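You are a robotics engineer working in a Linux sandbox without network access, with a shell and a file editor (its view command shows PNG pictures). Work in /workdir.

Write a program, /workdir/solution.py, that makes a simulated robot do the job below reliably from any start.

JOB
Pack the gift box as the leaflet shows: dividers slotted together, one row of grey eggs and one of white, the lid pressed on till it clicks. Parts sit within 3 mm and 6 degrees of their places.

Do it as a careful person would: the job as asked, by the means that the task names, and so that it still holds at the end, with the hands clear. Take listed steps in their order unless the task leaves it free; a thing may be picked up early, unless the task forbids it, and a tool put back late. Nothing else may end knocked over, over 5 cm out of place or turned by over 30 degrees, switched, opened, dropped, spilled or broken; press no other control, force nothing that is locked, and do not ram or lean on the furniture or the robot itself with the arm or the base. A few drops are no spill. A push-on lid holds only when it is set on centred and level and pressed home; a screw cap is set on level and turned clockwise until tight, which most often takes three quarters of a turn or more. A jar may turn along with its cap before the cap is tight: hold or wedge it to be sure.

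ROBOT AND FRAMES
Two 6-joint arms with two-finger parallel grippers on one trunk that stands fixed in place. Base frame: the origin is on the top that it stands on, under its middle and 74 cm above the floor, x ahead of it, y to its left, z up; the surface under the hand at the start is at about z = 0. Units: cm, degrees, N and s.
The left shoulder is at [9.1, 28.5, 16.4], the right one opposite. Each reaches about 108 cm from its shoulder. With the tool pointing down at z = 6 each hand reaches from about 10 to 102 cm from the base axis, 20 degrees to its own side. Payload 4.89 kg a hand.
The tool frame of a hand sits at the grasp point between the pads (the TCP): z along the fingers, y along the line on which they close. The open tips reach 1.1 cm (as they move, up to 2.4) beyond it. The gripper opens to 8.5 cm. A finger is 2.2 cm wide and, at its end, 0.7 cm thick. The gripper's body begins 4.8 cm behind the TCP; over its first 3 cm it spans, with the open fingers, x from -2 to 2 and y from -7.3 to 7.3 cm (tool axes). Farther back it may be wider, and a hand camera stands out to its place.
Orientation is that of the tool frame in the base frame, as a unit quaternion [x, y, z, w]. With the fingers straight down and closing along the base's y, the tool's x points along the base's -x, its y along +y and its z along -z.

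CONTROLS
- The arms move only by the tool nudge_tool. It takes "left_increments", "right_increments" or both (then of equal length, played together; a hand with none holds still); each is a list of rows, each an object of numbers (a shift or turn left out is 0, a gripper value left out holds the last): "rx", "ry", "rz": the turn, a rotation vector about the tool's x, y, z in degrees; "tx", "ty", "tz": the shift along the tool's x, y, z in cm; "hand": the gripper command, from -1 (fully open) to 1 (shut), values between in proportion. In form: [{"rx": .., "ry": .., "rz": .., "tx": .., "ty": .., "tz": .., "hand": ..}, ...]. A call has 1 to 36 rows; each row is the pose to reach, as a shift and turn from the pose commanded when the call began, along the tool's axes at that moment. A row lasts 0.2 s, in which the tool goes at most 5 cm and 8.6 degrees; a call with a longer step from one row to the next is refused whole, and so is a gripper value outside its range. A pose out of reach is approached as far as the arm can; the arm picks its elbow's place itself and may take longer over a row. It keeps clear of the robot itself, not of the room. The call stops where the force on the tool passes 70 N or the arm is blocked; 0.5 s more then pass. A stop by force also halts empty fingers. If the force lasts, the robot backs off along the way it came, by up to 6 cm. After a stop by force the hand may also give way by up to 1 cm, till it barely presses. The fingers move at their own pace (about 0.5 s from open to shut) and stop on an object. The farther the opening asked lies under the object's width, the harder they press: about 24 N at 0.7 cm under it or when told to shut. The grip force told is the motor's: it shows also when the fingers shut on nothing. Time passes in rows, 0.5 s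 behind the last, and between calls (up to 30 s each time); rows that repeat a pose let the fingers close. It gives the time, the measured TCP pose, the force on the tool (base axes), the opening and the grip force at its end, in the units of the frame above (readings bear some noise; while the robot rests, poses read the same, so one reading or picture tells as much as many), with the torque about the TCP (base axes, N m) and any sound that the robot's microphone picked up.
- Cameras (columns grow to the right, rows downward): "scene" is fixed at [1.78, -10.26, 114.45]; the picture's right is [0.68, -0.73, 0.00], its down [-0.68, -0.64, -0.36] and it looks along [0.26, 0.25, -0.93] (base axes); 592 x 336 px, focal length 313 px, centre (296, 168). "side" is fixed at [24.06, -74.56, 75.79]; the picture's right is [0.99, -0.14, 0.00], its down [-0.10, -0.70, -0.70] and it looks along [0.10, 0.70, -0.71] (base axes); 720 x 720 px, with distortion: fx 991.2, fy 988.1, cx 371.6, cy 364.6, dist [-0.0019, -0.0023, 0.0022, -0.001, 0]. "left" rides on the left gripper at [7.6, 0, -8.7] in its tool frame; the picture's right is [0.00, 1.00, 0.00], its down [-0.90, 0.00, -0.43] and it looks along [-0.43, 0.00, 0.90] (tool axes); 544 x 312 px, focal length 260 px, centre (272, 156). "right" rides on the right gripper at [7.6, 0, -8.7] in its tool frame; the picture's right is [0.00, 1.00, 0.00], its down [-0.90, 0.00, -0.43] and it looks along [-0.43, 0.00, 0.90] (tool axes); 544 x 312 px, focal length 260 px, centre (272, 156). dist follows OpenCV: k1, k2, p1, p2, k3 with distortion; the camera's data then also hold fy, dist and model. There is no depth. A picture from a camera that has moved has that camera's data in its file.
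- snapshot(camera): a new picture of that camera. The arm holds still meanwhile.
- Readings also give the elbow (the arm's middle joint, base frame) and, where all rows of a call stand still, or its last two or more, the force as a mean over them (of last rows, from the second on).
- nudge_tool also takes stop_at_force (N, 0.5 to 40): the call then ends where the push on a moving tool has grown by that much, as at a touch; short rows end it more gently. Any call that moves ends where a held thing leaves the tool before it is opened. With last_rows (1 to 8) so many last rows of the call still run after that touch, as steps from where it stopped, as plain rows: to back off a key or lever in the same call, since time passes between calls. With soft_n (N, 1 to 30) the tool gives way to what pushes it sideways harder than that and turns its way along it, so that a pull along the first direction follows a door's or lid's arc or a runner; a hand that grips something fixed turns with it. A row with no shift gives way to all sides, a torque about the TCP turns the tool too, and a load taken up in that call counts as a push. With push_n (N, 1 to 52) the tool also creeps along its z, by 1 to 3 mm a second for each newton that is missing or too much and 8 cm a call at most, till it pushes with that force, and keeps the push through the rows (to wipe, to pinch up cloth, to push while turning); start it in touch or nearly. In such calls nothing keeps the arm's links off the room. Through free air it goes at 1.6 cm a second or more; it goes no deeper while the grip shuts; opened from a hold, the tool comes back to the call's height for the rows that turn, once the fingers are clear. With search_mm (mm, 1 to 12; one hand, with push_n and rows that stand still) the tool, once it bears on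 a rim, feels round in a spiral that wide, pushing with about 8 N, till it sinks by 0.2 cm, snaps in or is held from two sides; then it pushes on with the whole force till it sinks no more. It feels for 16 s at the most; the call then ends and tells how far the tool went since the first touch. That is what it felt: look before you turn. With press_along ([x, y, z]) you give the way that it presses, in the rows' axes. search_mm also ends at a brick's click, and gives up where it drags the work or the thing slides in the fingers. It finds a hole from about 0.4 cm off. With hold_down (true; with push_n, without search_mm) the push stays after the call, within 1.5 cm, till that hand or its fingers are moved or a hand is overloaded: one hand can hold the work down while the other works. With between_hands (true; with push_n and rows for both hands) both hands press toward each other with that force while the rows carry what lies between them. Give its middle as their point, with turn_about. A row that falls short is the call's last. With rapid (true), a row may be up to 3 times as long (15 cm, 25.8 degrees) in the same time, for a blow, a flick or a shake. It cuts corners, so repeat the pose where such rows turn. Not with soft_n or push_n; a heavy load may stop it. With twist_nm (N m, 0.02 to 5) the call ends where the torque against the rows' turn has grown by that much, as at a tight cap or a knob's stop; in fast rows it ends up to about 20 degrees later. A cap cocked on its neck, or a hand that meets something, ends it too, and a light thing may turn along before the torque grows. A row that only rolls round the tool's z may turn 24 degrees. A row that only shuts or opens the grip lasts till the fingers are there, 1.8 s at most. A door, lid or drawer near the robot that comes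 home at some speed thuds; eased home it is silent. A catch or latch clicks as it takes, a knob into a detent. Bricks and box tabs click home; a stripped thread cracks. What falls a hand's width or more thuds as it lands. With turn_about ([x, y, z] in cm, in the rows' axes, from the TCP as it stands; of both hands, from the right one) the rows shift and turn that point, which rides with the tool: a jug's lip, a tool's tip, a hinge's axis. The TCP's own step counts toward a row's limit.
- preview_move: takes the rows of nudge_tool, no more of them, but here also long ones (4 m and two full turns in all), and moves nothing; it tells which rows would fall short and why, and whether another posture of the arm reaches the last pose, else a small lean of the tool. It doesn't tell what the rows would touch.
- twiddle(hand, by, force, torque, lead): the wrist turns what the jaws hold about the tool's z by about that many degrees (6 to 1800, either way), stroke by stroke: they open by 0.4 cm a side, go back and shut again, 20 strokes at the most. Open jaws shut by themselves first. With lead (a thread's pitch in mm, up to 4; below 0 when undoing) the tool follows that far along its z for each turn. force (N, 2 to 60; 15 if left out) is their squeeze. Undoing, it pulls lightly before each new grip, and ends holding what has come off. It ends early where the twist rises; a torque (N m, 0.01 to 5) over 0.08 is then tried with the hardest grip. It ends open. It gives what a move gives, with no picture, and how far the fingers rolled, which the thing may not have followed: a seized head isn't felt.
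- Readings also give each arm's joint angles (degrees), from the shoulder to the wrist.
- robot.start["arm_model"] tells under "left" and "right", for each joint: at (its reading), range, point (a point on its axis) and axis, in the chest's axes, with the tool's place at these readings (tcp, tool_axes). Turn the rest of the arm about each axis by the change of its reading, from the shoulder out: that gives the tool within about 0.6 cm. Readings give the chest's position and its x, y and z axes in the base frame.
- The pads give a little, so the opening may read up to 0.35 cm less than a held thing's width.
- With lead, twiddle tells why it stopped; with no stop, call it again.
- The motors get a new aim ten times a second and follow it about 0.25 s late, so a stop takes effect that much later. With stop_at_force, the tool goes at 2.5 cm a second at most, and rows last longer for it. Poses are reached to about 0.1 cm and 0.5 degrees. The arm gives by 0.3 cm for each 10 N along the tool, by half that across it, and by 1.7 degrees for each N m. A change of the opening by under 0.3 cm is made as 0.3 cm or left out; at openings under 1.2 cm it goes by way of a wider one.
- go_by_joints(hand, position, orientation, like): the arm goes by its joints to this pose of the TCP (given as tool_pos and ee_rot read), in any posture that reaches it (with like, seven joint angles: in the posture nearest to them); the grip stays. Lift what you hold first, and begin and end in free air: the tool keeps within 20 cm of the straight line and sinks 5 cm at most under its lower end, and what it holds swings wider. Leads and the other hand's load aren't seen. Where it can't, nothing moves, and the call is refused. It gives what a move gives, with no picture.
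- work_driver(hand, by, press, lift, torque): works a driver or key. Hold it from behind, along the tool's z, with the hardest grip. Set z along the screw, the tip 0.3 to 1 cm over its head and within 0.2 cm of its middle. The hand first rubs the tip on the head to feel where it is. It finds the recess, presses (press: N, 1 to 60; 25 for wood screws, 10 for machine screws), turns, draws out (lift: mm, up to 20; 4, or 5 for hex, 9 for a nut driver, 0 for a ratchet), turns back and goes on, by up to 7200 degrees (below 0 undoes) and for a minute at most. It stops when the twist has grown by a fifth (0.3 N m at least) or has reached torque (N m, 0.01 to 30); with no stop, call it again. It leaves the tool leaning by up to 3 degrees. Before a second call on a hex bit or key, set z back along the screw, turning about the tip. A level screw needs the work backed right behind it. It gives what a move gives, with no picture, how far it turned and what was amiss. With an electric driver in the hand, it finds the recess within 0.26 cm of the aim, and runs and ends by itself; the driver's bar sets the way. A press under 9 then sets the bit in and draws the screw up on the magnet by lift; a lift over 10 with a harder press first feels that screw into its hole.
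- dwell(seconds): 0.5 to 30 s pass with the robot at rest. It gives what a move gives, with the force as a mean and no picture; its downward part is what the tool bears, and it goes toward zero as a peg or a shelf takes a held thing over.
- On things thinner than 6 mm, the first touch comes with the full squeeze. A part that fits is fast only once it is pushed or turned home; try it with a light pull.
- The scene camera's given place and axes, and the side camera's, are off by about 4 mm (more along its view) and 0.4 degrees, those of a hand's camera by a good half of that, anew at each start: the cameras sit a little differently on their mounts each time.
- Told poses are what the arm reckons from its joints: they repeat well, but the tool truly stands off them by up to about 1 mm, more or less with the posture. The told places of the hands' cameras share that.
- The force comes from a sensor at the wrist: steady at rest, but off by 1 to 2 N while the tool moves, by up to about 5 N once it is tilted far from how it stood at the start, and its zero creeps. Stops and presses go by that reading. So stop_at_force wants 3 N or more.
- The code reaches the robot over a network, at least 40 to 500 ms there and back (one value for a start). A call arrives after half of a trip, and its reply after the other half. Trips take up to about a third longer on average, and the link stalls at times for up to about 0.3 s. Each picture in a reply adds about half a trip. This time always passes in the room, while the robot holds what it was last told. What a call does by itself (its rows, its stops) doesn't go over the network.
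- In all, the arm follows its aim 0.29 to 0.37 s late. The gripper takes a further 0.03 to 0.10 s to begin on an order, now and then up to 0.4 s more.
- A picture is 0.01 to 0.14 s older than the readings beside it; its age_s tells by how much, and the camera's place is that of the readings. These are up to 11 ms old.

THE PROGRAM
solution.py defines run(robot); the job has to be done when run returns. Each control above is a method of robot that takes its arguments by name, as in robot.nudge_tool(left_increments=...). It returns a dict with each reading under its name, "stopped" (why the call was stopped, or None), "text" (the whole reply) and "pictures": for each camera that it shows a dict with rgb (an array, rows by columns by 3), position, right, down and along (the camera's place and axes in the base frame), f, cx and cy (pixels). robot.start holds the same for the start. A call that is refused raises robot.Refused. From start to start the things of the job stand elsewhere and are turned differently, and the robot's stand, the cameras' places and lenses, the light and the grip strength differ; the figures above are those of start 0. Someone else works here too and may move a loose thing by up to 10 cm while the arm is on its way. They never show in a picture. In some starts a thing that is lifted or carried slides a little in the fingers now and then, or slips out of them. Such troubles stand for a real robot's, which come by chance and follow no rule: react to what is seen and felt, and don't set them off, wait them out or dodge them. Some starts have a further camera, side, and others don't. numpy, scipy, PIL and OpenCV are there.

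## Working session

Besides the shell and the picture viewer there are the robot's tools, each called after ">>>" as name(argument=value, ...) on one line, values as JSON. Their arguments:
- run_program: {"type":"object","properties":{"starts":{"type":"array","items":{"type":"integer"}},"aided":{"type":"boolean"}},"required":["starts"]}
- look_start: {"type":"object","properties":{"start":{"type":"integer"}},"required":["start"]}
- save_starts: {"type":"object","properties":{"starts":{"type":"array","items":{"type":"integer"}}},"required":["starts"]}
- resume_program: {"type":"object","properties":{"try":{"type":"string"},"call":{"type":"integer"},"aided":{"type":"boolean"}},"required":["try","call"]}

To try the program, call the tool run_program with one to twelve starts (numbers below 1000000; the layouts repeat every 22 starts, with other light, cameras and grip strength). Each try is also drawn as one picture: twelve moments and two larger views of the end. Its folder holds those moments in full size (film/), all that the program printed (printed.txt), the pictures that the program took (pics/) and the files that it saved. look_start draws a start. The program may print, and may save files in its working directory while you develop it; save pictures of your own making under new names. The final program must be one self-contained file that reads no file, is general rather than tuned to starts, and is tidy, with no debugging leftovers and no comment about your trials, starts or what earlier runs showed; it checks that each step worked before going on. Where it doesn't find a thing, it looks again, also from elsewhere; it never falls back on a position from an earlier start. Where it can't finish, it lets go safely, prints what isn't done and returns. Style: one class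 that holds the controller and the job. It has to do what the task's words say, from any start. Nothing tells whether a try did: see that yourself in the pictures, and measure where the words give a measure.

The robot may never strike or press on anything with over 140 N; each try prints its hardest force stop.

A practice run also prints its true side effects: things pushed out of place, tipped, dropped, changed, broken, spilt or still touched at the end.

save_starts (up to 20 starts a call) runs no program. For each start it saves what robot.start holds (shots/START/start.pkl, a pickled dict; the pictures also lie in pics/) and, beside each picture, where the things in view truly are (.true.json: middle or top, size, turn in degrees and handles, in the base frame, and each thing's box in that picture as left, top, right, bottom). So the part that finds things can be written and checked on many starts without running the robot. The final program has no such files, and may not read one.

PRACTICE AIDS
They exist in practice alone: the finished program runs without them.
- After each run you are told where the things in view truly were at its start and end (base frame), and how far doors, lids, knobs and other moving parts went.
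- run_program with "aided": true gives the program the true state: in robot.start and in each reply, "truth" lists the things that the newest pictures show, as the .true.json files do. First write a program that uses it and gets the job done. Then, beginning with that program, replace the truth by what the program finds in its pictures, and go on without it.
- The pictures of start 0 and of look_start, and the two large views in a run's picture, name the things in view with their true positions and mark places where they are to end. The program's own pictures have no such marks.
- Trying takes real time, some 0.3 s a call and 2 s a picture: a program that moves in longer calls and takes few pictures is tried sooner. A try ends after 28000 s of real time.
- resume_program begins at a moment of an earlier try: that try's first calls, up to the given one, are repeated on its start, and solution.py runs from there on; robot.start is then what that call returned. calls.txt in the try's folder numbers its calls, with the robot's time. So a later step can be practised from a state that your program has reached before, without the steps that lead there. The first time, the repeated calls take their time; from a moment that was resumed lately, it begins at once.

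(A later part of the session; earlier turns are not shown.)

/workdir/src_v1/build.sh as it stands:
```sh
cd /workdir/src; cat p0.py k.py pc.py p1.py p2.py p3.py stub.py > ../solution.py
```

View /workdir/start0/pics/000_side.png

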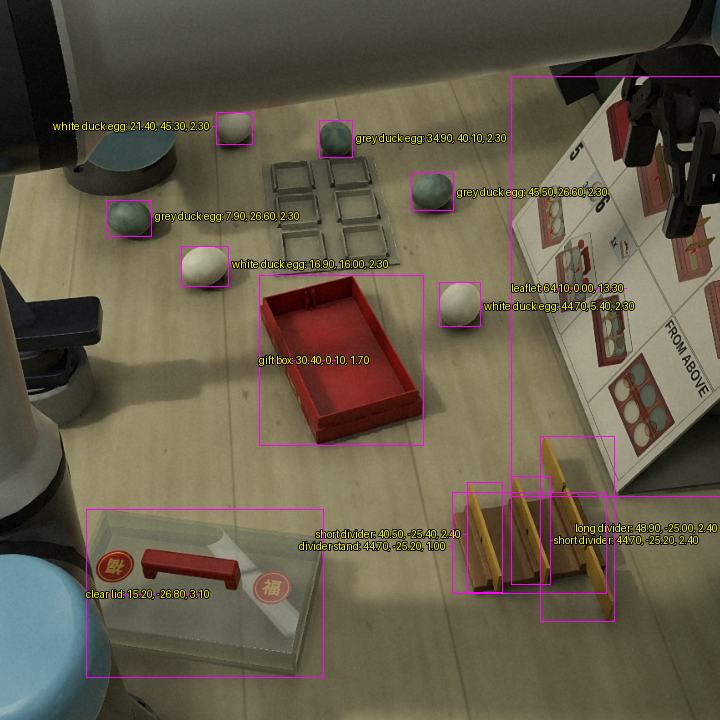

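```bash
cd /workdir; wc -l src/*; cat src/build.sh; cat src/p0.py src/k.py src/pc.py src/p1.py
```

```text
    1 src/build.sh
   88 src/dbg.py
   55 src/k.py
  140 src/p0.py
  190 src/p1.py
  268 src/p2.py
  218 src/p3.py
  313 src/p4.py
   25 src/pc.py
  136 src/stub.py
 1434 total
cd /workdir/src; cat p0.py k.py pc.py p1.py p2.py p3.py p4.py $@ > ../solution.py
"""Packs the gift box: long divider, two short dividers, a grey and a white row of eggs, lid.

Lengths are in cm, angles in degrees. A pose is (x, y, z, yaw, pitch, roll). A hand's frame
has x pointing away from its camera, y along the closing line and z up the wrist, so the pose
of a hand that points straight down has no pitch and no roll.
"""
from types import SimpleNamespace

import cv2
import numpy as np
from scipy.spatial.transform import Rotation

HANDS = ('right', 'left')
OTHER = {'right': 'left', 'left': 'right'}
OUTWARD = {'right': -1, 'left': 1}
TO_TOOL = np.array([-1.0, 1.0, -1.0])       # hand axes to the robot's tool axes, and back
WIDEST = 8.5

# The arm as chains of spheres: radius and count for base, shoulder, upper arm, elbow,
# forearm, three wrist links, jaws and camera; then height, width and radius along a finger.
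CHAINS = ((6.5, 4), (6, 4), (5, 8), (6.5, 4), (3.8, 10), (4, 4), (4, 4), (4, 5), (2.6, 3), (2.5, 2))
FINGER = np.array([(0.45, -0.65, 0.45), (0.45, 0, 0.45), (0.45, 0.65, 0.45), (1.5, -0.45, 0.7),
                   (1.5, 0.45, 0.7), (2.8, 0, 1.1), (4.5, 0, 1.5)])
RADII = np.r_[[r for r, n in CHAINS for _ in range(n)], FINGER[:, 2], FINGER[:, 2]]
TRUNK, FOREARM, WRIST, JAWS, FINGERS = 14, 20, 34, 43, 48   # where these parts begin or end

# Obstacles are rounded blocks: pose, half size and rounding.
ROOM = (((0, 0, 2, 0, 0, 0), (0, 0, 3), 6.3),               # camera post: foot, plate, pole
        ((-2, 0, 8.6, 0, 0, 0), (9, 2.7, 1.1), 2.0),
        ((-11, 0, 54, 0, -13.8, 0), (0, 0, 46), 4.5),
        ((125, 0, 0, 0, 0, 0), (50, 200, 200), 0),          # all beyond the work top
        ((0, 117, 0, 0, 0, 0), (200, 50, 28), 0),
        ((0, -117, 0, 0, 0, 0), (200, 50, 28), 0))
UNSEEN = ((75, 0, 0, 0, 0, 0), (30, 200, 27), 0)            # kept out of until the leaflet is found
TOP = ((0, 0, -50.6, 0, 0, 0), (200, 200, 50), 0)
BLOCKS = {'box': [*[((x, 0, 1.67, 0, 0, 0), (0.2, 5.4, 1.67), 0) for x in (-9.5, 9.5)],
                  *[((0, y, 1.67, 0, 0, 0), (9.7, 0.2, 1.67), 0) for y in (-5.25, 5.25)]],
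          'lid': [((0, 0, 1.95, 0, 0, 0), (9.9, 5.65, 1.95), 0)],
          'long': [((0, 0, 0, 0, 0, 0), (9.25, 0.15, 1.4), 0)],
          'short': [((0, 0, 0, 0, 0, 0), (5, 0.15, 1.4), 0)],
          'grey': [((0, 0, 0, 0, 0, 0), (0.5, 0, 0), 2.25)],
          'white': [((0, 0, 0, 0, 0, 0), (0.5, 0, 0), 2.25)],
          'leaflet': [((16.1, 0, 8.5, 0, -54, 0), (16.4, 21, 8), 1.5)]}
FREE_HEIGHT = 6.5                           # nothing loose on the top stands higher


def matrix(pose):
    """The 4 x 4 frame of a pose, or those of an array of poses."""
    pose = np.asarray(pose, float)
    turns = Rotation.from_euler('ZYX', pose[..., 3:].reshape(-1, 3), degrees=True)
    frame = np.zeros(pose.shape[:-1] + (4, 4))
    frame[..., :3, :3] = turns.as_matrix().reshape(pose.shape[:-1] + (3, 3))
    frame[..., :3, 3] = pose[..., :3]
    frame[..., 3, 3] = 1
    return frame


def pose_of(frame):
    turns = Rotation.from_matrix(frame[..., :3, :3].reshape(-1, 3, 3))
    angles = turns.as_euler('ZYX', degrees=True).reshape(frame.shape[:-2] + (3,))
    return np.concatenate([frame[..., :3, 3], angles], -1)


def compose(outer, inner):
    """The pose in the base frame of what has the pose inner in the frame outer."""
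    return pose_of(matrix(outer) @ matrix(inner))


def relative(outer, pose):
    """The pose as seen from the frame outer."""
    return pose_of(np.linalg.inv(matrix(outer)) @ matrix(pose))


def twist(step):
    """The frame of a small shift and turn, the turn given as a rotation vector in radians."""
    frame = np.eye(4)
    frame[:3, :3], frame[:3, 3] = Rotation.from_rotvec(step[3:]).as_matrix(), step[:3]
    return frame


def lattice(xs, ys, zs):
    return np.array([(x, y, z) for x in xs for y in ys for z in zs], float)


def carry(frame, points):
    return points @ np.swapaxes(frame[..., :3, :3], -1, -2) + frame[..., None, :3, 3]


def raised(pose, height):
    return np.asarray(pose, float) + (0, 0, height, 0, 0, 0)


def backed(pose, distance):
    """A hand's pose drawn back along its fingers."""
    return compose(pose, (0, 0, distance, 0, 0, 0))


def inverse(pose):
    return relative(pose, np.zeros(6))


def apart(first, second):
    return np.linalg.norm(first[:3] - second[:3])


def unit(vectors):
    return vectors / (np.linalg.norm(vectors, axis=-1, keepdims=True) + 1e-12)


def wrap(angle, period=360):
    return (angle + period / 2) % period - period / 2


def facing(pose, model):
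    """Of a pose and the same one turned end for end, the one that heads as a model does."""
    return pose if abs(wrap(pose[3] - model[3])) < 90 else compose(pose, HALF_TURN)


def tip_length(opening):
    """How far the fingertips reach beyond the TCP at an opening."""
    return np.sqrt(5.75 ** 2 - (opening / 2 - 0.55) ** 2) - 3.3


def sphere_gaps(centres, radii, others, other_radii):
    """The least gap between two sets of spheres, for each pose."""
    squares = ((centres ** 2).sum(-1)[..., None] + (others ** 2).sum(-1)[..., None, :]
               - 2 * centres @ np.swapaxes(others, -1, -2))
    return (np.sqrt(np.abs(squares)) - radii[:, None] - other_radii).min((-1, -2))


def block_gaps(centres, radii, blocks):
    """The least gap between a set of spheres and some rounded blocks, for each pose."""
    least = np.full(centres.shape[:-2], np.inf)
    for pose, half, rounding in blocks:
        beyond = np.abs(carry(np.linalg.inv(matrix(pose)), centres)) - half
        distance = np.linalg.norm(np.maximum(beyond, 0), axis=-1) + np.minimum(beyond.max(-1), 0)
        least = np.minimum(least, (distance - rounding - radii).min(-1))
    return least


EGGS = ('grey', 'white')
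DIVIDERS = ('long', 'short')
NAMES = {'long': 'long divider', 'short': 'short divider', 'grey': 'grey egg', 'white': 'white egg',
         'lid': 'lid', 'box': 'gift box'}
HALF_TURN = (0, 0, 0, 180, 0, 0)

# The parts in the leaflet's order, with their poses in the box.
SPOTS = [('long', (0, 0, 1.8, 0, 0, 0)),
         *[('short', (x, 0, 1.8, 90, 0, 0)) for x in (-3.13, 3.13)],
         *[(kind, (x, y, 2.65, 0, 0, 0)) for kind, y in zip(EGGS, (2.62, -2.62)) for x in (-6.26, 6.26, 0)],
         ('lid', (0, 0, 2.0, 0, 0, 0))]
HOLDS = {'long': (-1.9, 2.35, 0.3), 'short': (2.3, 2.35, 0.3), 'lid': (0, 7.1, 1.6)}   # TCP x and z, width
EDGE_HOLDS = {'long': (-6.3, -4.4, 4.4, 6.3), 'short': (-3.4, 3.4)}   # where a lying divider is pinched
SLOTS = {'long': lattice((-3.13, 3.13), [0], (0.4, 0.7, 1)), 'short': lattice([0], [0], (-0.4, -0.7, -1))}
HOVER = 10.0                                # how far a hand waits from what it is to take
RIM = 3.55                                  # fingertips stay above this when they set an egg down
SUNK = 2.2                                  # below this height a standing divider may be hidden

AREA = (-10, 62, 62)                        # least and greatest x and greatest |y| of loose things
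VIEWS = (('right', 42, -12), ('right', 22, -20), ('right', 38, -40),
         ('left', 45, 25), ('left', 22, 12), ('left', 30, 48), ('left', 2, 16))
EGG = np.array([2.73, 2.23, 2.23])
CIRCLE = np.array([(np.cos(a), np.sin(a), 0) for a in np.linspace(0, 2 * np.pi, 48, endpoint=False)])
RESTING = {'box': 0, 'lid': 0, 'leaflet': 0, 'long': 2.4, 'short': 2.4}

# The coloured blocks of each thing (middle and half size), and points on and beside its colour.
SHAPES = {'box': (((0, 0, 1.02), (9.85, 5.58, 1.02)), ((0, 0, 2.67), (9.49, 5.25, 0.64))),
          'lid': (((0, 0, 5.65), (3.9, 0.73, 0.47)), *[((x, 0, 4.5), (0.4, 0.73, 0.68)) for x in (-3.5, 3.5)]),
          'long': (((0, 0, 0), (9.25, 0.15, 1.4)),),
          'short': (((0, 0, 0), (5, 0.15, 1.4)),)}
PROBES = {'box': (np.r_[lattice(np.linspace(-9.2, 9.2, 9), (-5, 5), [3]), lattice((-9.2, 9.2), (-2.6, 2.6), [3])],
                  np.r_[lattice(np.linspace(-9, 9, 5), (-7.3, 7.3), [1.7]), lattice((-11.5, 11.5), (-4, 0, 4), [1.7])]),
          'lid': (np.r_[lattice(np.linspace(-3.6, 3.6, 5), (-0.5, 0.5), [6]), lattice((-7.7, -6, 6, 7.7), (-0.9, 0.9), [3.85])],
                  np.r_[lattice(np.linspace(-7, 7, 5), (-3.3, 3.3), [4.3]), lattice((-9.3, 9.3), (-1, 1), [3.85])]),
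          'long': (lattice(np.linspace(-8.9, 8.9, 8), [0], (-1.1, 0, 1.1)),
                   np.r_[lattice((-10, 10), [0], (-1, 0, 1)), lattice((-7, 0, 7), [0], (-2, 2))]),
          'short': (lattice(np.linspace(-4.6, 4.6, 6), [0], (-1.1, 0, 1.1)),
                    np.r_[lattice((-5.7, 5.7), [0], (-1, 0, 1)), lattice((-4, 0, 4), [0], (-2, 2))]),
          'leaflet': (np.r_[lattice((0.4, 1), np.linspace(-20, 20, 9), [1]), *[lattice([s], (-20.3, 20.3), [1.38 * s]) for s in (3, 6, 9, 12)]],
                      np.r_[lattice([-0.8], np.linspace(-20, 20, 9), [0]), *[lattice([s], (-22.3, 22.3), [1.38 * s]) for s in (1, 3, 6)]])}

# How far a pose may be off: of a thing not yet found, one that lies somewhere, one that is held.
UNKNOWN = {'leaflet': (3, 3, 0, 4, 0, 0), 'box': (4, 4, 0, 90, 0, 0), 'lid': (4, 4, 1, 90, 4, 4),
           **dict.fromkeys(DIVIDERS, (2, 2, 1, 90, 6, 60))}
LYING = {'box': (0.5, 0.5, 0, 2, 0, 0), 'lid': (0.6, 0.6, 0.1, 3, 0.5, 0.5),
         **dict.fromkeys(DIVIDERS, (0, 0.4, 0.05, 3, 0.3, 1)), **dict.fromkeys(EGGS, (0.6, 0.6, 0.2, 90, 0, 0))}
HELD = {'lid': (0.4, 0.15, 0.5, 1.5, 3, 1.5),
        **dict.fromkeys(DIVIDERS, (0.5, 0.15, 0.7, 1, 4, 1.5)), **dict.fromkeys(EGGS, (0.4, 0.4, 0.7, 12, 0, 0))}
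PLACED = {'lid': (0.4, 0.4, 0.4, 3, 2, 2), **dict.fromkeys(DIVIDERS, (0.3, 0.3, 0.5, 3, 3, 1)),
          **dict.fromkeys(EGGS, (0.4, 0.4, 0.4, 30, 0, 0))}
TIED = (0.15, 0.15, 0, 0.5, 0, 0)
FALLEN = (0.4, 0.4, 0.4, 3, 3, 10)
SUPPORT = {'box': 0.35, 'lid': 0.5, 'long': 0.45, 'short': 0.45, 'grey': 0.6, 'white': 0.6}   # least share of outline met


class Packer:
    """Controls the robot and does the job."""

    def __init__(self, robot):
        self.robot = robot
        self.reading = robot.start
        chest = np.array(robot.start['chest position'])
        self.base = {hand: chest + robot.start['arm_model'][hand]['point'][0] for hand in HANDS}
        self.mount = {}
        for hand in HANDS:
            shot, camera = robot.start['pictures'][hand], np.eye(4)
            camera[:3] = np.transpose([shot[key] for key in ('right', 'down', 'along', 'position')])
            self.mount[hand] = matrix(relative(self.pose(hand), pose_of(camera)))
        self.tint = dict.fromkeys(HANDS, np.array([0.05, 0, -0.2]))
        self.uncalibrated = list(HANDS)
        self.surveys = 0
        self.active = HANDS[0]
        self.load = dict.fromkeys(HANDS)    # kind, width, pose in the hand and origin of what is held
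        self.clicked = False
        self.leaflet = None
        self.box = None
        self.things = []                    # the loose parts, each a kind and a pose
        self.packed = set()                 # the entries of SPOTS that are filled
        self.failed = []                    # hand and pose of grasps that came to nothing

    # ------------------------------------------------------------------ moving

    def pose(self, hand):
        frame = np.eye(4)
        frame[:3, :3] = Rotation.from_quat(self.reading[hand + '_ee_rot']).as_matrix() * TO_TOOL
        frame[:3, 3] = self.reading[hand + '_tool_pos']
        return pose_of(frame)

    def opening(self, hand):
        return self.reading[hand + '_opening']

    def nudge(self, hand, rows, **options):
        self.reading = self.robot.nudge_tool(**{hand + '_increments': rows}, **options)
        self.clicked |= any(word in self.reading.get('heard', '') for word in ('snap', 'click'))
        return self.reading['stopped']

    def set_grip(self, hand, opening):
        self.nudge(hand, [{'hand': 1 - 2 * opening / WIDEST}])

    def rows(self, hand, path):
        """Rows that take the hand from where it is through the poses of a path."""
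        steps = np.linalg.inv(matrix(self.pose(hand))) @ matrix(path)
        turns = Rotation.from_matrix(steps[:, :3, :3]).as_rotvec(degrees=True)
        values = np.c_[steps[:, :3, 3] * TO_TOOL, turns * TO_TOOL]
        return [dict(zip(('tx', 'ty', 'tz', 'rx', 'ry', 'rz'), row)) for row in values.tolist()]

    @staticmethod
    def path(corners, step=4.0):
        """Poses a row apart along straight lines through the corners, without the first."""
        legs = []
        for start, end in zip(corners, corners[1:]):
            way = end - start
            count = int(max(np.linalg.norm(way[:3]) / step, np.abs(way[3:]).sum() / 8)) + 1
            legs.append(start + way * np.arange(1, count + 1)[:, None] / count)
        return np.concatenate(legs)

    def follow(self, hand, path, **options):
        """Moves along a path and comes to rest; tells whether the force stopped it."""
        while len(path):
            turned = np.cumsum(np.abs(np.diff(path[:, 3:], axis=0, prepend=path[:1, 3:])).sum(1))
            count = min(34, int((turned < 160).sum()))
            rows = self.rows(hand, path[:count])
            stopped = self.nudge(hand, rows + rows[-1:] * 2, **options)
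            if self.load[hand] and self.opening(hand) < self.load[hand].width / 2:
                lost, self.load[hand] = self.load[hand], None
                raise RuntimeError(f'the {NAMES[lost.kind]} slipped out of the {hand} hand')
            if stopped:
                return True
            if np.linalg.norm(self.pose(hand)[:3] - path[count - 1, :3]) > 2.5:
                raise RuntimeError(f'the {hand} arm fell short')
            path = path[count:]
        return False

    def straight(self, hand, goal, step=2.0, **options):
        start = self.pose(hand)
        goal = np.r_[goal[:3], start[3] + wrap(goal[3] - start[3]), goal[4:]]
        return self.follow(hand, self.path([start, goal], step), **options)

    def rise(self, hand, height, step=2.0, **options):
        return self.straight(hand, raised(self.pose(hand), height), step, **options)

    # ---------------------------------------------------------------- planning

    def arm(self, hand, poses, opening=WIDEST):
        """Sphere centres of an arm for poses of its hand, whether its joints allow each
        pose, and the bearing of its first joint."""
        frames = matrix(np.atleast_2d(poses))
        ahead, across, up, tcp = frames[:, :3].transpose(2, 0, 1)
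        base = self.base[hand] + 0 * tcp
        wrist = tcp + 24.2 * up
        offset = wrist - base
        reach = np.hypot(offset[:, 0], offset[:, 1])
        bearing = (np.arctan2(offset[:, 1], offset[:, 0])
                   + OUTWARD[hand] * np.arcsin(13.4 / np.maximum(reach, 13.4)))
        out = np.c_[np.cos(bearing), np.sin(bearing), 0 * bearing]
        vertical = np.array([0, 0, 1.0])
        left = np.cross(vertical, out)
        inward = -OUTWARD[hand] * left
        link = unit(np.cross(left, up))
        bend = wrist - 10 * link
        far, high = ((bend - base) * out).sum(1), (bend - base)[:, 2]
        fold = np.arccos(np.clip((far ** 2 + high ** 2 - 42.5 ** 2 - 39.2 ** 2) / (2 * 42.5 * 39.2), -1, 1))
        lean = np.arctan2(far, high) - np.arctan2(39.2 * np.sin(fold), 42.5 + 39.2 * np.cos(fold))
        elbow = base + 42.5 * (np.sin(lean)[:, None] * out + np.cos(lean)[:, None] * vertical)
        spin = np.arctan2((np.cross(link, ahead) * up).sum(1), (link * ahead).sum(1))
        bearing, fold, spin = np.degrees([bearing, fold, spin])
        allowed = (reach > 16) & (fold > 14) & (fold < 158) & (np.abs(bearing) < 167) & (np.abs(spin) < 171)
        knuckle = (2.9 + opening / 4) * across
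        ends = ((base - 16.4 * vertical, base + 2 * vertical), (base, base + 15 * inward),
                (base + 13.8 * inward, elbow + 13.8 * inward), (elbow + 14 * inward, elbow + 2 * inward),
                (elbow + 0.7 * inward, bend - 12.7 * inward), (bend - 12.7 * inward, bend),
                (bend - 2 * link, wrist), (wrist + 2 * up, tcp + 10 * up),
                (tcp + 6.3 * up - knuckle, tcp + 6.3 * up + knuckle),
                (tcp + 11 * up - 4 * ahead, tcp + 10 * up - 8 * ahead))
        parts = [np.linspace(a, b, count, axis=1) for (a, b), (_, count) in zip(ends, CHAINS)]
        for side in (-1, 1):
            finger = np.c_[FINGER[:, 1], side * (opening / 2 + FINGER[:, 2]), FINGER[:, 0] - tip_length(opening)]
            parts.append(carry(frames, finger))
        return np.concatenate(parts, 1), allowed, bearing

    def spheres(self, hand, poses, opening, load):
        """As arm, with the spheres of a load (its kind and its pose in the hand) and the radii."""
        centres, allowed, _ = self.arm(hand, poses, opening)
        if load is None:
            return centres, RADII, allowed
        middle, half, rounding = BLOCKS[load.kind][0]
        radius = half[2] + rounding
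        spans = [np.linspace(-1, 1, int(h / radius) + 2) * max(h + rounding - radius, 0) for h in half[:2]]
        grid = np.unique([(x, y, middle[2]) for x in spans[0] for y in spans[1]], axis=0)
        points = carry(matrix(np.atleast_2d(poses)) @ matrix(load.grip), grid)
        return np.concatenate([centres, points], 1), np.r_[RADII, [radius] * len(grid)], allowed

    @staticmethod
    def blocks(things):
        return [(compose(t.pose, middle), half, rounding) for t in things for middle, half, rounding in BLOCKS[t.kind]]

    def own_room(self, hand, poses, opening, load=None, floor=-9.0):
        """The room to spare between an arm and itself or what stands fixed, for each pose."""
        centres, radii, allowed = self.spheres(hand, poses, opening, load)
        fixed = [*ROOM, *(self.blocks([self.leaflet]) if self.leaflet else [UNSEEN])]
        gaps = [sphere_gaps(centres[:, WRIST:], radii[WRIST:], centres[:, :TRUNK], radii[:TRUNK]) - 3,
                sphere_gaps(centres[:, JAWS:], radii[JAWS:], centres[:, FOREARM:WRIST - 4], radii[FOREARM:WRIST - 4]) - 2,
                block_gaps(centres[:, TRUNK:], radii[TRUNK:], fixed),
                (centres[:, TRUNK:, 2] - radii[TRUNK:]).min(1) - floor]
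        return np.where(allowed, np.min(gaps, 0), -99)

    def shared_room(self, hand, poses, opening, load, other_pose):
        """The room to spare between an arm and the other arm, for each pose."""
        other = OTHER[hand]
        centres, radii, _ = self.spheres(hand, poses, opening, load)
        others, other_radii, _ = self.spheres(other, other_pose, self.opening(other), self.load[other])
        return sphere_gaps(centres[:, 8:], radii[8:], others, other_radii) - 3.2

    def rests(self, hand):
        """High poses in which an arm can wait, the usual one first."""
        bearings = OUTWARD[hand] * np.array([50, 80, 110, 140, 164, 15])
        frames = np.array([(*self.base[hand][:2], 40, bearing, 0, 0) for bearing in bearings])
        return compose(frames, (42, -13.4 * OUTWARD[hand], 0, 0, 0, 0))

    def route(self, hand, goal, other_pose):
        """A free path from the hand's pose to a goal, or None."""
        def unwound(poses):
            bearing = self.arm(hand, poses)[2]
            return np.c_[poses[:, :3], bearing + wrap(poses[:, 3] - bearing), poses[:, 4:]]

        def room(poses):
            state = self.opening(hand), self.load[hand]
            return np.minimum(self.own_room(hand, poses, *state, FREE_HEIGHT),
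                              self.shared_room(hand, poses, *state, other_pose))

        start, goal = ends = unwound(np.array([self.pose(hand), goal]))
        least = max(min(0, room(ends).min() - 0.3), -6)
        noise = np.random.default_rng(0).normal(size=(400, 6)) * np.linspace(0.1, 1.5, 400)[:, None]
        vias = ends.mean(0) + noise * (20, 20, 10, 70, 10, 0)
        vias[:, 2] = ends[:, 2].min() + np.abs(vias[:, 2] - ends[:, 2].min())
        vias = unwound(vias)
        vias = vias[room(vias) > 0]
        x, y = (ends[:, :2] - self.base[hand][:2]).T
        swing = np.linspace(*np.hypot(x, y), 9) * np.exp(1j * np.linspace(*np.arctan2(y, x), 9))
        arc = np.c_[self.base[hand][:2] + np.c_[swing.real, swing.imag], np.linspace(start, goal, 9)[:, 2:]]
        ways = [[start, goal], list(arc)] + [[start, via, goal] for via in vias[:20]]
        ways += [[start, *[np.r_[p[:2], max(h, p[2]), p[3:]] for p in arc], goal] for h in (ends[:, 2].max(), 38)]
        ways += [[start, via, goal] for via in vias[20:]]
        ways += [[start, first, second, goal] for first, second in zip(vias, vias[::-1])]
        for way in ways:
            path = self.path(way)
            if room(path).min() >= least:
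                return path
        return None

    def reach(self, hand, goal, then=()):
        """Takes a hand to a goal in free air, if there is a way. An empty other hand makes room
        for that and for the poses that follow."""
        other, poses = OTHER[hand], np.array([goal, *then])
        places = [self.pose(other), *([] if self.load[other] else self.rests(other))]
        room = [min(self.shared_room(hand, poses, self.opening(hand), self.load[hand], place).min(), 1.5)
                for place in places]
        for index in np.argsort(np.negative(room), kind='stable'):
            path = self.route(hand, goal, places[index])
            aside = self.route(other, places[index], self.pose(hand)) if index and path is not None else []
            if path is not None and aside is not None:
                if self.follow(other, aside) or self.follow(hand, path):
                    raise RuntimeError('an arm was stopped on its way')
                return True
        return False

    def travel(self, hand, goal, then=()):
        if not self.reach(hand, goal, then):
            raise RuntimeError(f'there is no free way for the {hand} arm')
```

```bash
cd /workdir; cat src/p2.py
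```

```text
    # ------------------------------------------------------------------ seeing

    def look(self, hand):
        """A picture from a hand's camera, balanced so that the work top is grey."""
        shot = self.robot.snapshot(camera=hand)['pictures'][hand]
        rgb = shot['rgb'].astype(np.float32)
        picture = SimpleNamespace(hand=hand, pose=self.pose(hand), f=shot['f'],
                                  centre=np.array([shot['cx'], shot['cy']]) - 0.5)
        rows, columns = np.indices(rgb.shape[:2])
        flat = (np.dstack([columns, rows]) - picture.centre) / picture.f
        picture.rays = unit(np.dstack([flat, np.ones(rows.shape)])).astype(np.float32)
        picture.seen = ~self.robot_mask(picture)
        colours = cv2.blur(rgb, (5, 5))[picture.seen][::7]
        colours = colours[(colours.min(1) > 50) & (colours.max(1) < 245)]
        tints = np.log(colours / colours[:, 1:2])
        for radius in (0.2, 0.12, 0.08, 0.05)[0 if picture.pose[2] > 30 else 2:]:
            near = np.linalg.norm(tints - self.tint[hand], axis=1) < radius
            if near.sum() > 2000:
                self.tint[hand] = np.median(tints[near], axis=0)
        picture.rgb = (rgb / np.exp(self.tint[hand])).astype(np.float32)
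        return picture

    def camera(self, picture):
        return matrix(picture.pose) @ self.mount[picture.hand]

    def project(self, picture, points):
        """Pixels and depths of points given in the base frame."""
        local = carry(np.linalg.inv(self.camera(picture)), points)
        depth = np.maximum(local[..., 2], 0.5)
        return local[..., :2] / depth[..., None] * picture.f + picture.centre, depth

    def on_level(self, picture, height):
        """For each pixel, the point where its ray comes down to a height."""
        camera = self.camera(picture)
        rays = picture.rays @ camera[:3, :3].T
        return camera[:3, 3] + rays * (camera[2, 3] - height) / np.maximum(-rays[..., 2:], 0.01)

    def share(self, picture, points, mask):
        """The share of some points that a picture shows within a mask."""
        pixels = self.project(picture, points)[0].astype(np.float32)
        return cv2.remap(mask.astype(np.uint8), pixels[None], None, cv2.INTER_NEAREST).mean()

    def cover(self, picture, points):
        """The pixels within the outline of some points."""
        mask = np.zeros(picture.rays.shape[:2], np.uint8)
        cv2.fillConvexPoly(mask, cv2.convexHull(self.project(picture, points)[0].round().astype(np.int32)), 1)
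        return mask > 0

    def robot_mask(self, picture):
        """The pixels in which the robot hides the work top."""
        hand, other = picture.hand, OTHER[picture.hand]
        post = np.r_[np.linspace((-11, 0, 8.6), (6, 0, 8.6), 6), np.linspace((0, 0, 3), (-16, 0, 74), 20)]
        centres = np.r_[self.arm(hand, picture.pose)[0][0, :WRIST - 4], post,
                        self.arm(other, self.pose(other), self.opening(other))[0][0]]
        radii = np.r_[RADII[:WRIST - 4], [3.5] * len(post), RADII] * 1.1
        centres = carry(np.linalg.inv(self.camera(picture)), centres)
        limit = np.sqrt(np.maximum((centres ** 2).sum(1) - radii ** 2, 1))
        coarse = (picture.rays[1::2, 1::2] @ (centres.T / limit).astype(np.float32)).max(-1) > 1
        mask = cv2.resize(coarse.astype(np.uint8), picture.rays.shape[1::-1]) > 0
        half, tip = self.opening(hand) / 2, tip_length(self.opening(hand))
        pad = [(half - 0.1, -tip - 0.15), (half + 1.0, -tip - 0.15), (half + 1.7, 2.5 - tip), (half - 0.1, 4.5 - tip)]
        link = [(half - 0.2, 3.8 - tip), (half + 2.3, 3.7 - tip), (half / 2 + 4.2, 5.3), (0.8, 6.0)]
        for side in (-1, 1):
            for outline, depth in ((pad, 1.2), (link, 1.5)):
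                corners = [(x, side * y, z) for x in (-depth, depth) for y, z in outline]
                mask |= self.cover(picture, carry(matrix(picture.pose), np.array(corners)))
        return mask

    @staticmethod
    def hues(rgb):
        """Redness and yellowness: the logarithms of red over green and of green over blue."""
        logs = np.log(np.maximum(rgb, 0) + 6)
        return logs[..., 0] - logs[..., 1], logs[..., 1] - logs[..., 2]

    def coloured(self, kind, rgb):
        """Whether colours are those of a kind of thing."""
        red, yellow = self.hues(rgb)
        if kind in DIVIDERS:
            return (yellow > 0.13) & (yellow - red > 0.05)
        if kind == 'box':
            return (red > 0.33) & (yellow < 0.03)
        if kind == 'lid':
            return (red > 0.45) | (red + yellow > 0.7)
        if kind == 'grey':
            return (red < -0.11) & (yellow < 0.03)
        return (np.abs(red + 0.03) < 0.07) & (yellow < (-0.07 if kind == 'leaflet' else -0.04))

    @staticmethod
    def outline(kind, eye):
        """Points on a thing's outline as seen from an eye, with outward normals, in its frame."""
        if kind in EGGS:
            axis = eye / EGG
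            first = unit(np.cross(axis, (0.3, 1, 0.1)))
            ring = CIRCLE[:, :1] * first + CIRCLE[:, 1:2] * unit(np.cross(axis, first))
            points = axis / (axis @ axis) + ring * np.sqrt(1 - 1 / (axis @ axis))
            return np.array([points * EGG, unit(points / EGG)])
        samples = []
        for middle, half in np.array(SHAPES[kind]):
            facing = np.sign(eye - middle) * (np.abs(eye - middle) > half)
            for along, first, second in ((0, 1, 2), (1, 2, 0), (2, 0, 1)):
                for signs in ((-1, -1), (-1, 1), (1, -1), (1, 1)):
                    if (facing[first] == signs[0]) != (facing[second] == signs[1]):
                        corner, tangent = np.zeros(3), np.eye(3)[along]
                        corner[[first, second]] = signs
                        reach = max(half[along] - 0.3, 0.05)
                        samples += [(middle + corner * half + t * tangent, tangent, corner)
                                    for t in np.linspace(-reach, reach, int(reach * 6) + 4)]
        if kind == 'lid':
            samples += [((x, 0, 3.85) + 1.56 * out, (-out[1], out[0], 0), out) for x in (-6.79, 6.79) for out in CIRCLE]
        points, tangents, outward = np.array(samples).transpose(1, 0, 2)
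        normals = unit(np.cross(points - eye, tangents))
        normals *= np.sign((normals * outward).sum(1, keepdims=True))
        rays = points + 0.01 * normals - eye + 1e-9
        free = np.ones(len(points), bool)
        for middle, half in np.array(SHAPES[kind]):
            low, high = (middle - half - eye) / rays, (middle + half - eye) / rays
            free &= np.minimum(low, high).max(1) > np.maximum(low, high).min(1)
        return np.array([points[free], normals[free]])

    def edges(self, picture, kind, pixels, directions, span):
        """Looks for a thing's edge up to span pixels to either side of where it is expected.
        Gives the offsets, how clear each edge is, and which places were in view."""
        steps = np.arange(-span - 2.5, span + 2.6, 0.5)
        grid = (pixels[:, None] + directions[:, None] * steps[:, None]).astype(np.float32)
        sideways = np.float32(directions[:, None, ::-1] * (1, -1))
        profile = sum(cv2.remap(picture.rgb, grid + k * sideways, None, cv2.INTER_CUBIC) for k in (-1, 0, 1)) / 3
        seen = cv2.remap(picture.seen.astype(np.uint8), grid, None, cv2.INTER_NEAREST) > 0
        change, (red, yellow) = profile[:, 3:-7] - profile[:, 7:-3], self.hues(profile)
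        if kind in EGGS:
            strength = np.linalg.norm(2 * change - change.mean(2, keepdims=True), axis=2)
            strength = np.where(red[:, 9:-1] > 0.15, change @ (-0.4, 1.4, 1.4), strength)
            strength *= 80 / (profile.mean((1, 2))[:, None] + 30) * np.where(red[:, :-10] < 0.1, 1, 0.2)
        elif kind in DIVIDERS:
            strength = change @ (-0.3, 1.3, -1) * ((yellow > 0.09) & (yellow - red > -0.15))[:, 2:-8]
            strength *= ~self.coloured(kind, profile[:, 10:])
        else:
            strength = change @ (0.6, -0.6, 0) * (red[:, :-10] > 0.2)
            strength *= red[:, 10:] < np.maximum(0.45 * red[:, :-10], 0.15)
        before, peak, after = strength[:, :-2], strength[:, 1:-1], strength[:, 2:]
        merit = peak * ((peak >= before) & (peak > after) & (peak > 3) & seen[:, 1:-11] & seen[:, 11:-1])
        offsets = steps[6:-6] + 0.25 * (before - after) / np.minimum(before - 2 * peak + after, -1e-6)
        best = np.arange(len(peak)), (np.sqrt(merit) * np.exp(-0.5 * (steps[6:-6] / span) ** 2)).argmax(1)
        middle = len(steps) // 2
        return offsets[best].clip(-span, span), np.minimum(merit[best] / 10, 1), seen[:, middle - 5] & seen[:, middle + 5]

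    def fit(self, pictures, kind, pose, freedom, reach=0.6, start=np.zeros(6), camera_freedom=0.0):
        """Moves a thing until its outline lies on the edges within reach in some pictures. Freedom
        is how far each figure of its pose may be off, with x along its heading. Gives its pose, the
        share of its outline that was met, and its move in units of the freedom; start is a first
        guess at that move. With camera_freedom the camera's mount is corrected as well."""
        scale = np.r_[freedom[:3], np.radians(freedom[:2:-1]), camera_freedom * np.repeat([1, 0.02], 3)]
        axes, tilt = matrix((*pose[:4], 0, 0)) @ twist(start * scale[:6]), matrix((0, 0, 0, 0, *pose[4:]))
        moved, support = np.r_[start, np.zeros(6)], 0.0
        distance = min(apart(self.camera(picture)[:3, 3], pose) for picture in pictures)
        for span in np.r_[np.geomspace(np.clip(reach * pictures[0].f / distance, 3, 24), 2, 6).round(), 2]:
            found = []
            for picture in pictures:
                to_camera = np.linalg.inv(self.camera(picture)) @ axes
                points, normals = self.outline(kind, np.linalg.inv(to_camera @ tilt)[:3, 3]) @ tilt[:3, :3].T
                if kind in DIVIDERS:
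                    exposed = points[:, 2] > min(-0.7, SUNK - axes[2, 3])
                    points, normals = points[exposed], normals[exposed]
                local, turned = carry(to_camera, points), normals @ to_camera[:3, :3].T
                pixels, depth = self.project(picture, carry(axes, points))
                gain = picture.f / depth / np.linalg.norm(turned[:, :2], axis=1)
                rows = np.c_[normals, np.cross(points, normals), -turned, -np.cross(local, turned)]
                found.append((rows * gain[:, None] * scale, *self.edges(picture, kind, pixels, unit(turned[:, :2]), span)))
            rows, offsets, clarity, in_view = map(np.concatenate, zip(*found))
            step = np.zeros(12)
            for tolerance in (0.5 * span, 0.25 * span, 0.2 * span):
                weights = clarity / (1 + ((offsets - rows @ step) / tolerance) ** 2) ** 2 / (0.15 * span + 0.3) ** 2
                step = np.linalg.solve(rows.T * weights @ rows + np.eye(12), rows.T * weights @ offsets - moved)
            moved += step
            met = (clarity * in_view) @ (np.abs(offsets - rows @ step) < 0.9)
            support = met / max(in_view.sum(), 0.3 * len(rows) / len(pictures))
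            axes = axes @ twist(step[:6] * scale[:6])
            self.mount[pictures[0].hand] = self.mount[pictures[0].hand] @ twist(step[6:] * scale[6:])
        return SimpleNamespace(pose=pose_of(axes @ tilt), support=support, move=moved[:6])

    def best_fit(self, pictures, kind, pose, freedom):
        """As fit, but tries again and again from other starts. Of fits that are about as good,
        the one with the smaller move is taken."""
        def merit(fit):
            return fit.support - 0.02 * np.minimum(fit.move ** 2, 6).sum()

        reach = min(3 * max(freedom[:2]), 1.2)
        best = self.fit(pictures, kind, pose, freedom, reach)
        for k in range(1, 12):
            if merit(best) < 0.95:
                start = 2 * (k * np.sqrt([2, 3, 7, 13, 11, 5]) % 1) - 1 + k % 2 * best.move
                trial = self.fit(pictures, kind, pose, freedom, reach * (1, 0.4, 0.65)[k % 3], start)
                best = max(best, trial, key=merit)
        return best

    def off_leaflet(self, picture):
        """The pixels in which the work top shows, and neither the robot nor the leaflet."""
        x, y, _ = self.on_level(picture, 2.5).transpose(2, 0, 1)
        mask = picture.seen & (x > AREA[0]) & (x < AREA[1]) & (np.abs(y) < AREA[2])
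        if self.leaflet is None:
            return mask
        sheet = matrix(compose(self.leaflet.pose, (0, 0, 0, 0, -54, 0)))
        to_sheet = np.linalg.inv(sheet) @ self.camera(picture)
        rays = picture.rays @ to_sheet[:3, :3].T
        reach = -to_sheet[2, 3] / (rays[..., 2] + 1e-9)
        up, side = (to_sheet[axis, 3] + reach * rays[..., axis] for axis in (0, 1))
        return mask & ~((reach > 0) & (up > 0.5) & (up < 35) & (np.abs(side) < 22))

    def search(self, pictures, kind, masks):
        """The pose at which a thing covers its colour best within masks of some pictures, found by
        breeding random poses, and its misfit in cm."""
        inner, outer = PROBES[kind]
        random = np.random.default_rng(len(pictures))
        fields, seeds = [], []
        for picture, mask in zip(pictures, masks):
            colour = self.coloured(kind, cv2.GaussianBlur(picture.rgb, (0, 0), 0.8)) & picture.seen
            colour = cv2.morphologyEx(colour.astype(np.uint8), cv2.MORPH_OPEN, np.ones((2, 2)))
            field = cv2.distanceTransform(1 - colour, cv2.DIST_L2, 3) - cv2.distanceTransform(colour, cv2.DIST_L2, 3)
            fields.append(np.where(mask, np.minimum(field, 999), np.nan).astype(np.float32))
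            seeds.append(self.on_level(picture, inner[:, 2].mean() + RESTING[kind])[(colour > 0) & mask])
        seeds = np.concatenate(seeds)
        if len(seeds) < 30:
            return None, np.inf
        poses = np.c_[random.choice(seeds, 4000)[:, :2], np.tile((RESTING[kind], 0, 0, 0), (4000, 1))]
        spread = np.array(UNKNOWN[kind], float)
        for round_ in range(16):
            poses = poses + random.normal(size=poses.shape) * spread * (np.arange(len(poses)) >= 60 * (round_ > 0))[:, None]
            points, cap = carry(matrix(poses), np.r_[inner, outer]), max(3 * 0.75 ** round_, 0.5)
            exposed = (points[..., 2] > np.minimum(poses[:, 2:3] - 0.7, SUNK)) | (kind not in DIVIDERS)
            misfit = 0
            for picture, field in zip(pictures, fields):
                pixels, depth = self.project(picture, points)
                away = cv2.remap(field, pixels.astype(np.float32), None, cv2.INTER_NEAREST, borderValue=np.nan)
                away = np.where(exposed, away * depth / picture.f, 0)
                misfit = misfit + np.nan_to_num(away[:, :len(inner)].clip(0, cap), nan=0.4 * cap).mean(1)
                misfit = misfit + np.nan_to_num((-away[:, len(inner):]).clip(0, cap), nan=0.1 * cap).mean(1)
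            order = np.argsort(misfit)[:60]
            poses = np.tile(poses[order], (15, 1))
            spread = np.minimum(spread, (3, 3, 1.5, 30, 15, 50)) * 0.8
        return poses[0], misfit[order[0]] / len(pictures)

    def eggs_in(self, picture, kind):
        """Fits of the eggs of a kind that a picture shows whole."""
        camera = self.camera(picture)[:3, 3]
        x, y = np.meshgrid(*[np.arange(c - 1.1 * camera[2], c + 1.1 * camera[2], 0.4) for c in camera[:2]])
        points = np.dstack([x, y, np.full(x.shape, 2.4)])
        pixels = self.project(picture, points)[0].astype(np.float32)
        top = cv2.remap(cv2.GaussianBlur(picture.rgb, (0, 0), 1), pixels, None, cv2.INTER_LINEAR)
        free = cv2.remap(self.off_leaflet(picture).astype(np.float32), pixels, None, cv2.INTER_NEAREST)
        radius = np.hypot(*np.mgrid[-11:12, -11:12]) * 0.4

        def mean(values, zone):
            kernel = zone / zone.sum()
            return cv2.filter2D(values * free, -1, kernel) / (cv2.filter2D(free, -1, kernel) + 0.02)

        red, yellow = self.hues(top)
        if kind == 'grey':
            feature = -6 * red.clip(-0.2, 0)
        else:
            feature = np.log(top[..., 2] + 6) - 2 * yellow.clip(-0.15, 0.05)
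        contrast = mean(feature, radius < 1.8) - mean(feature, (radius > 3.2) & (radius < 4.4))
        contrast *= (mean(self.coloured(kind, top).astype(np.float32), radius < 1.6) > 0.6) * free
        peaks = np.argwhere((contrast > 0.42) & (contrast == cv2.dilate(contrast, np.ones((9, 9)))))
        peaks = sorted(map(tuple, peaks), key=lambda peak: -contrast[peak])[:8]
        fits = [self.best_fit([picture], kind, np.r_[points[peak], 0, 0, 0], LYING[kind]) for peak in peaks]
        return [fit for fit in fits if fit.support > 0.7
                and self.share(picture, fit.pose[:3] + 2.3 * CIRCLE, picture.seen) > 0.8
                and self.share(picture, fit.pose[:3] + 1.3 * CIRCLE, self.coloured(kind, picture.rgb)) > 0.5]
```

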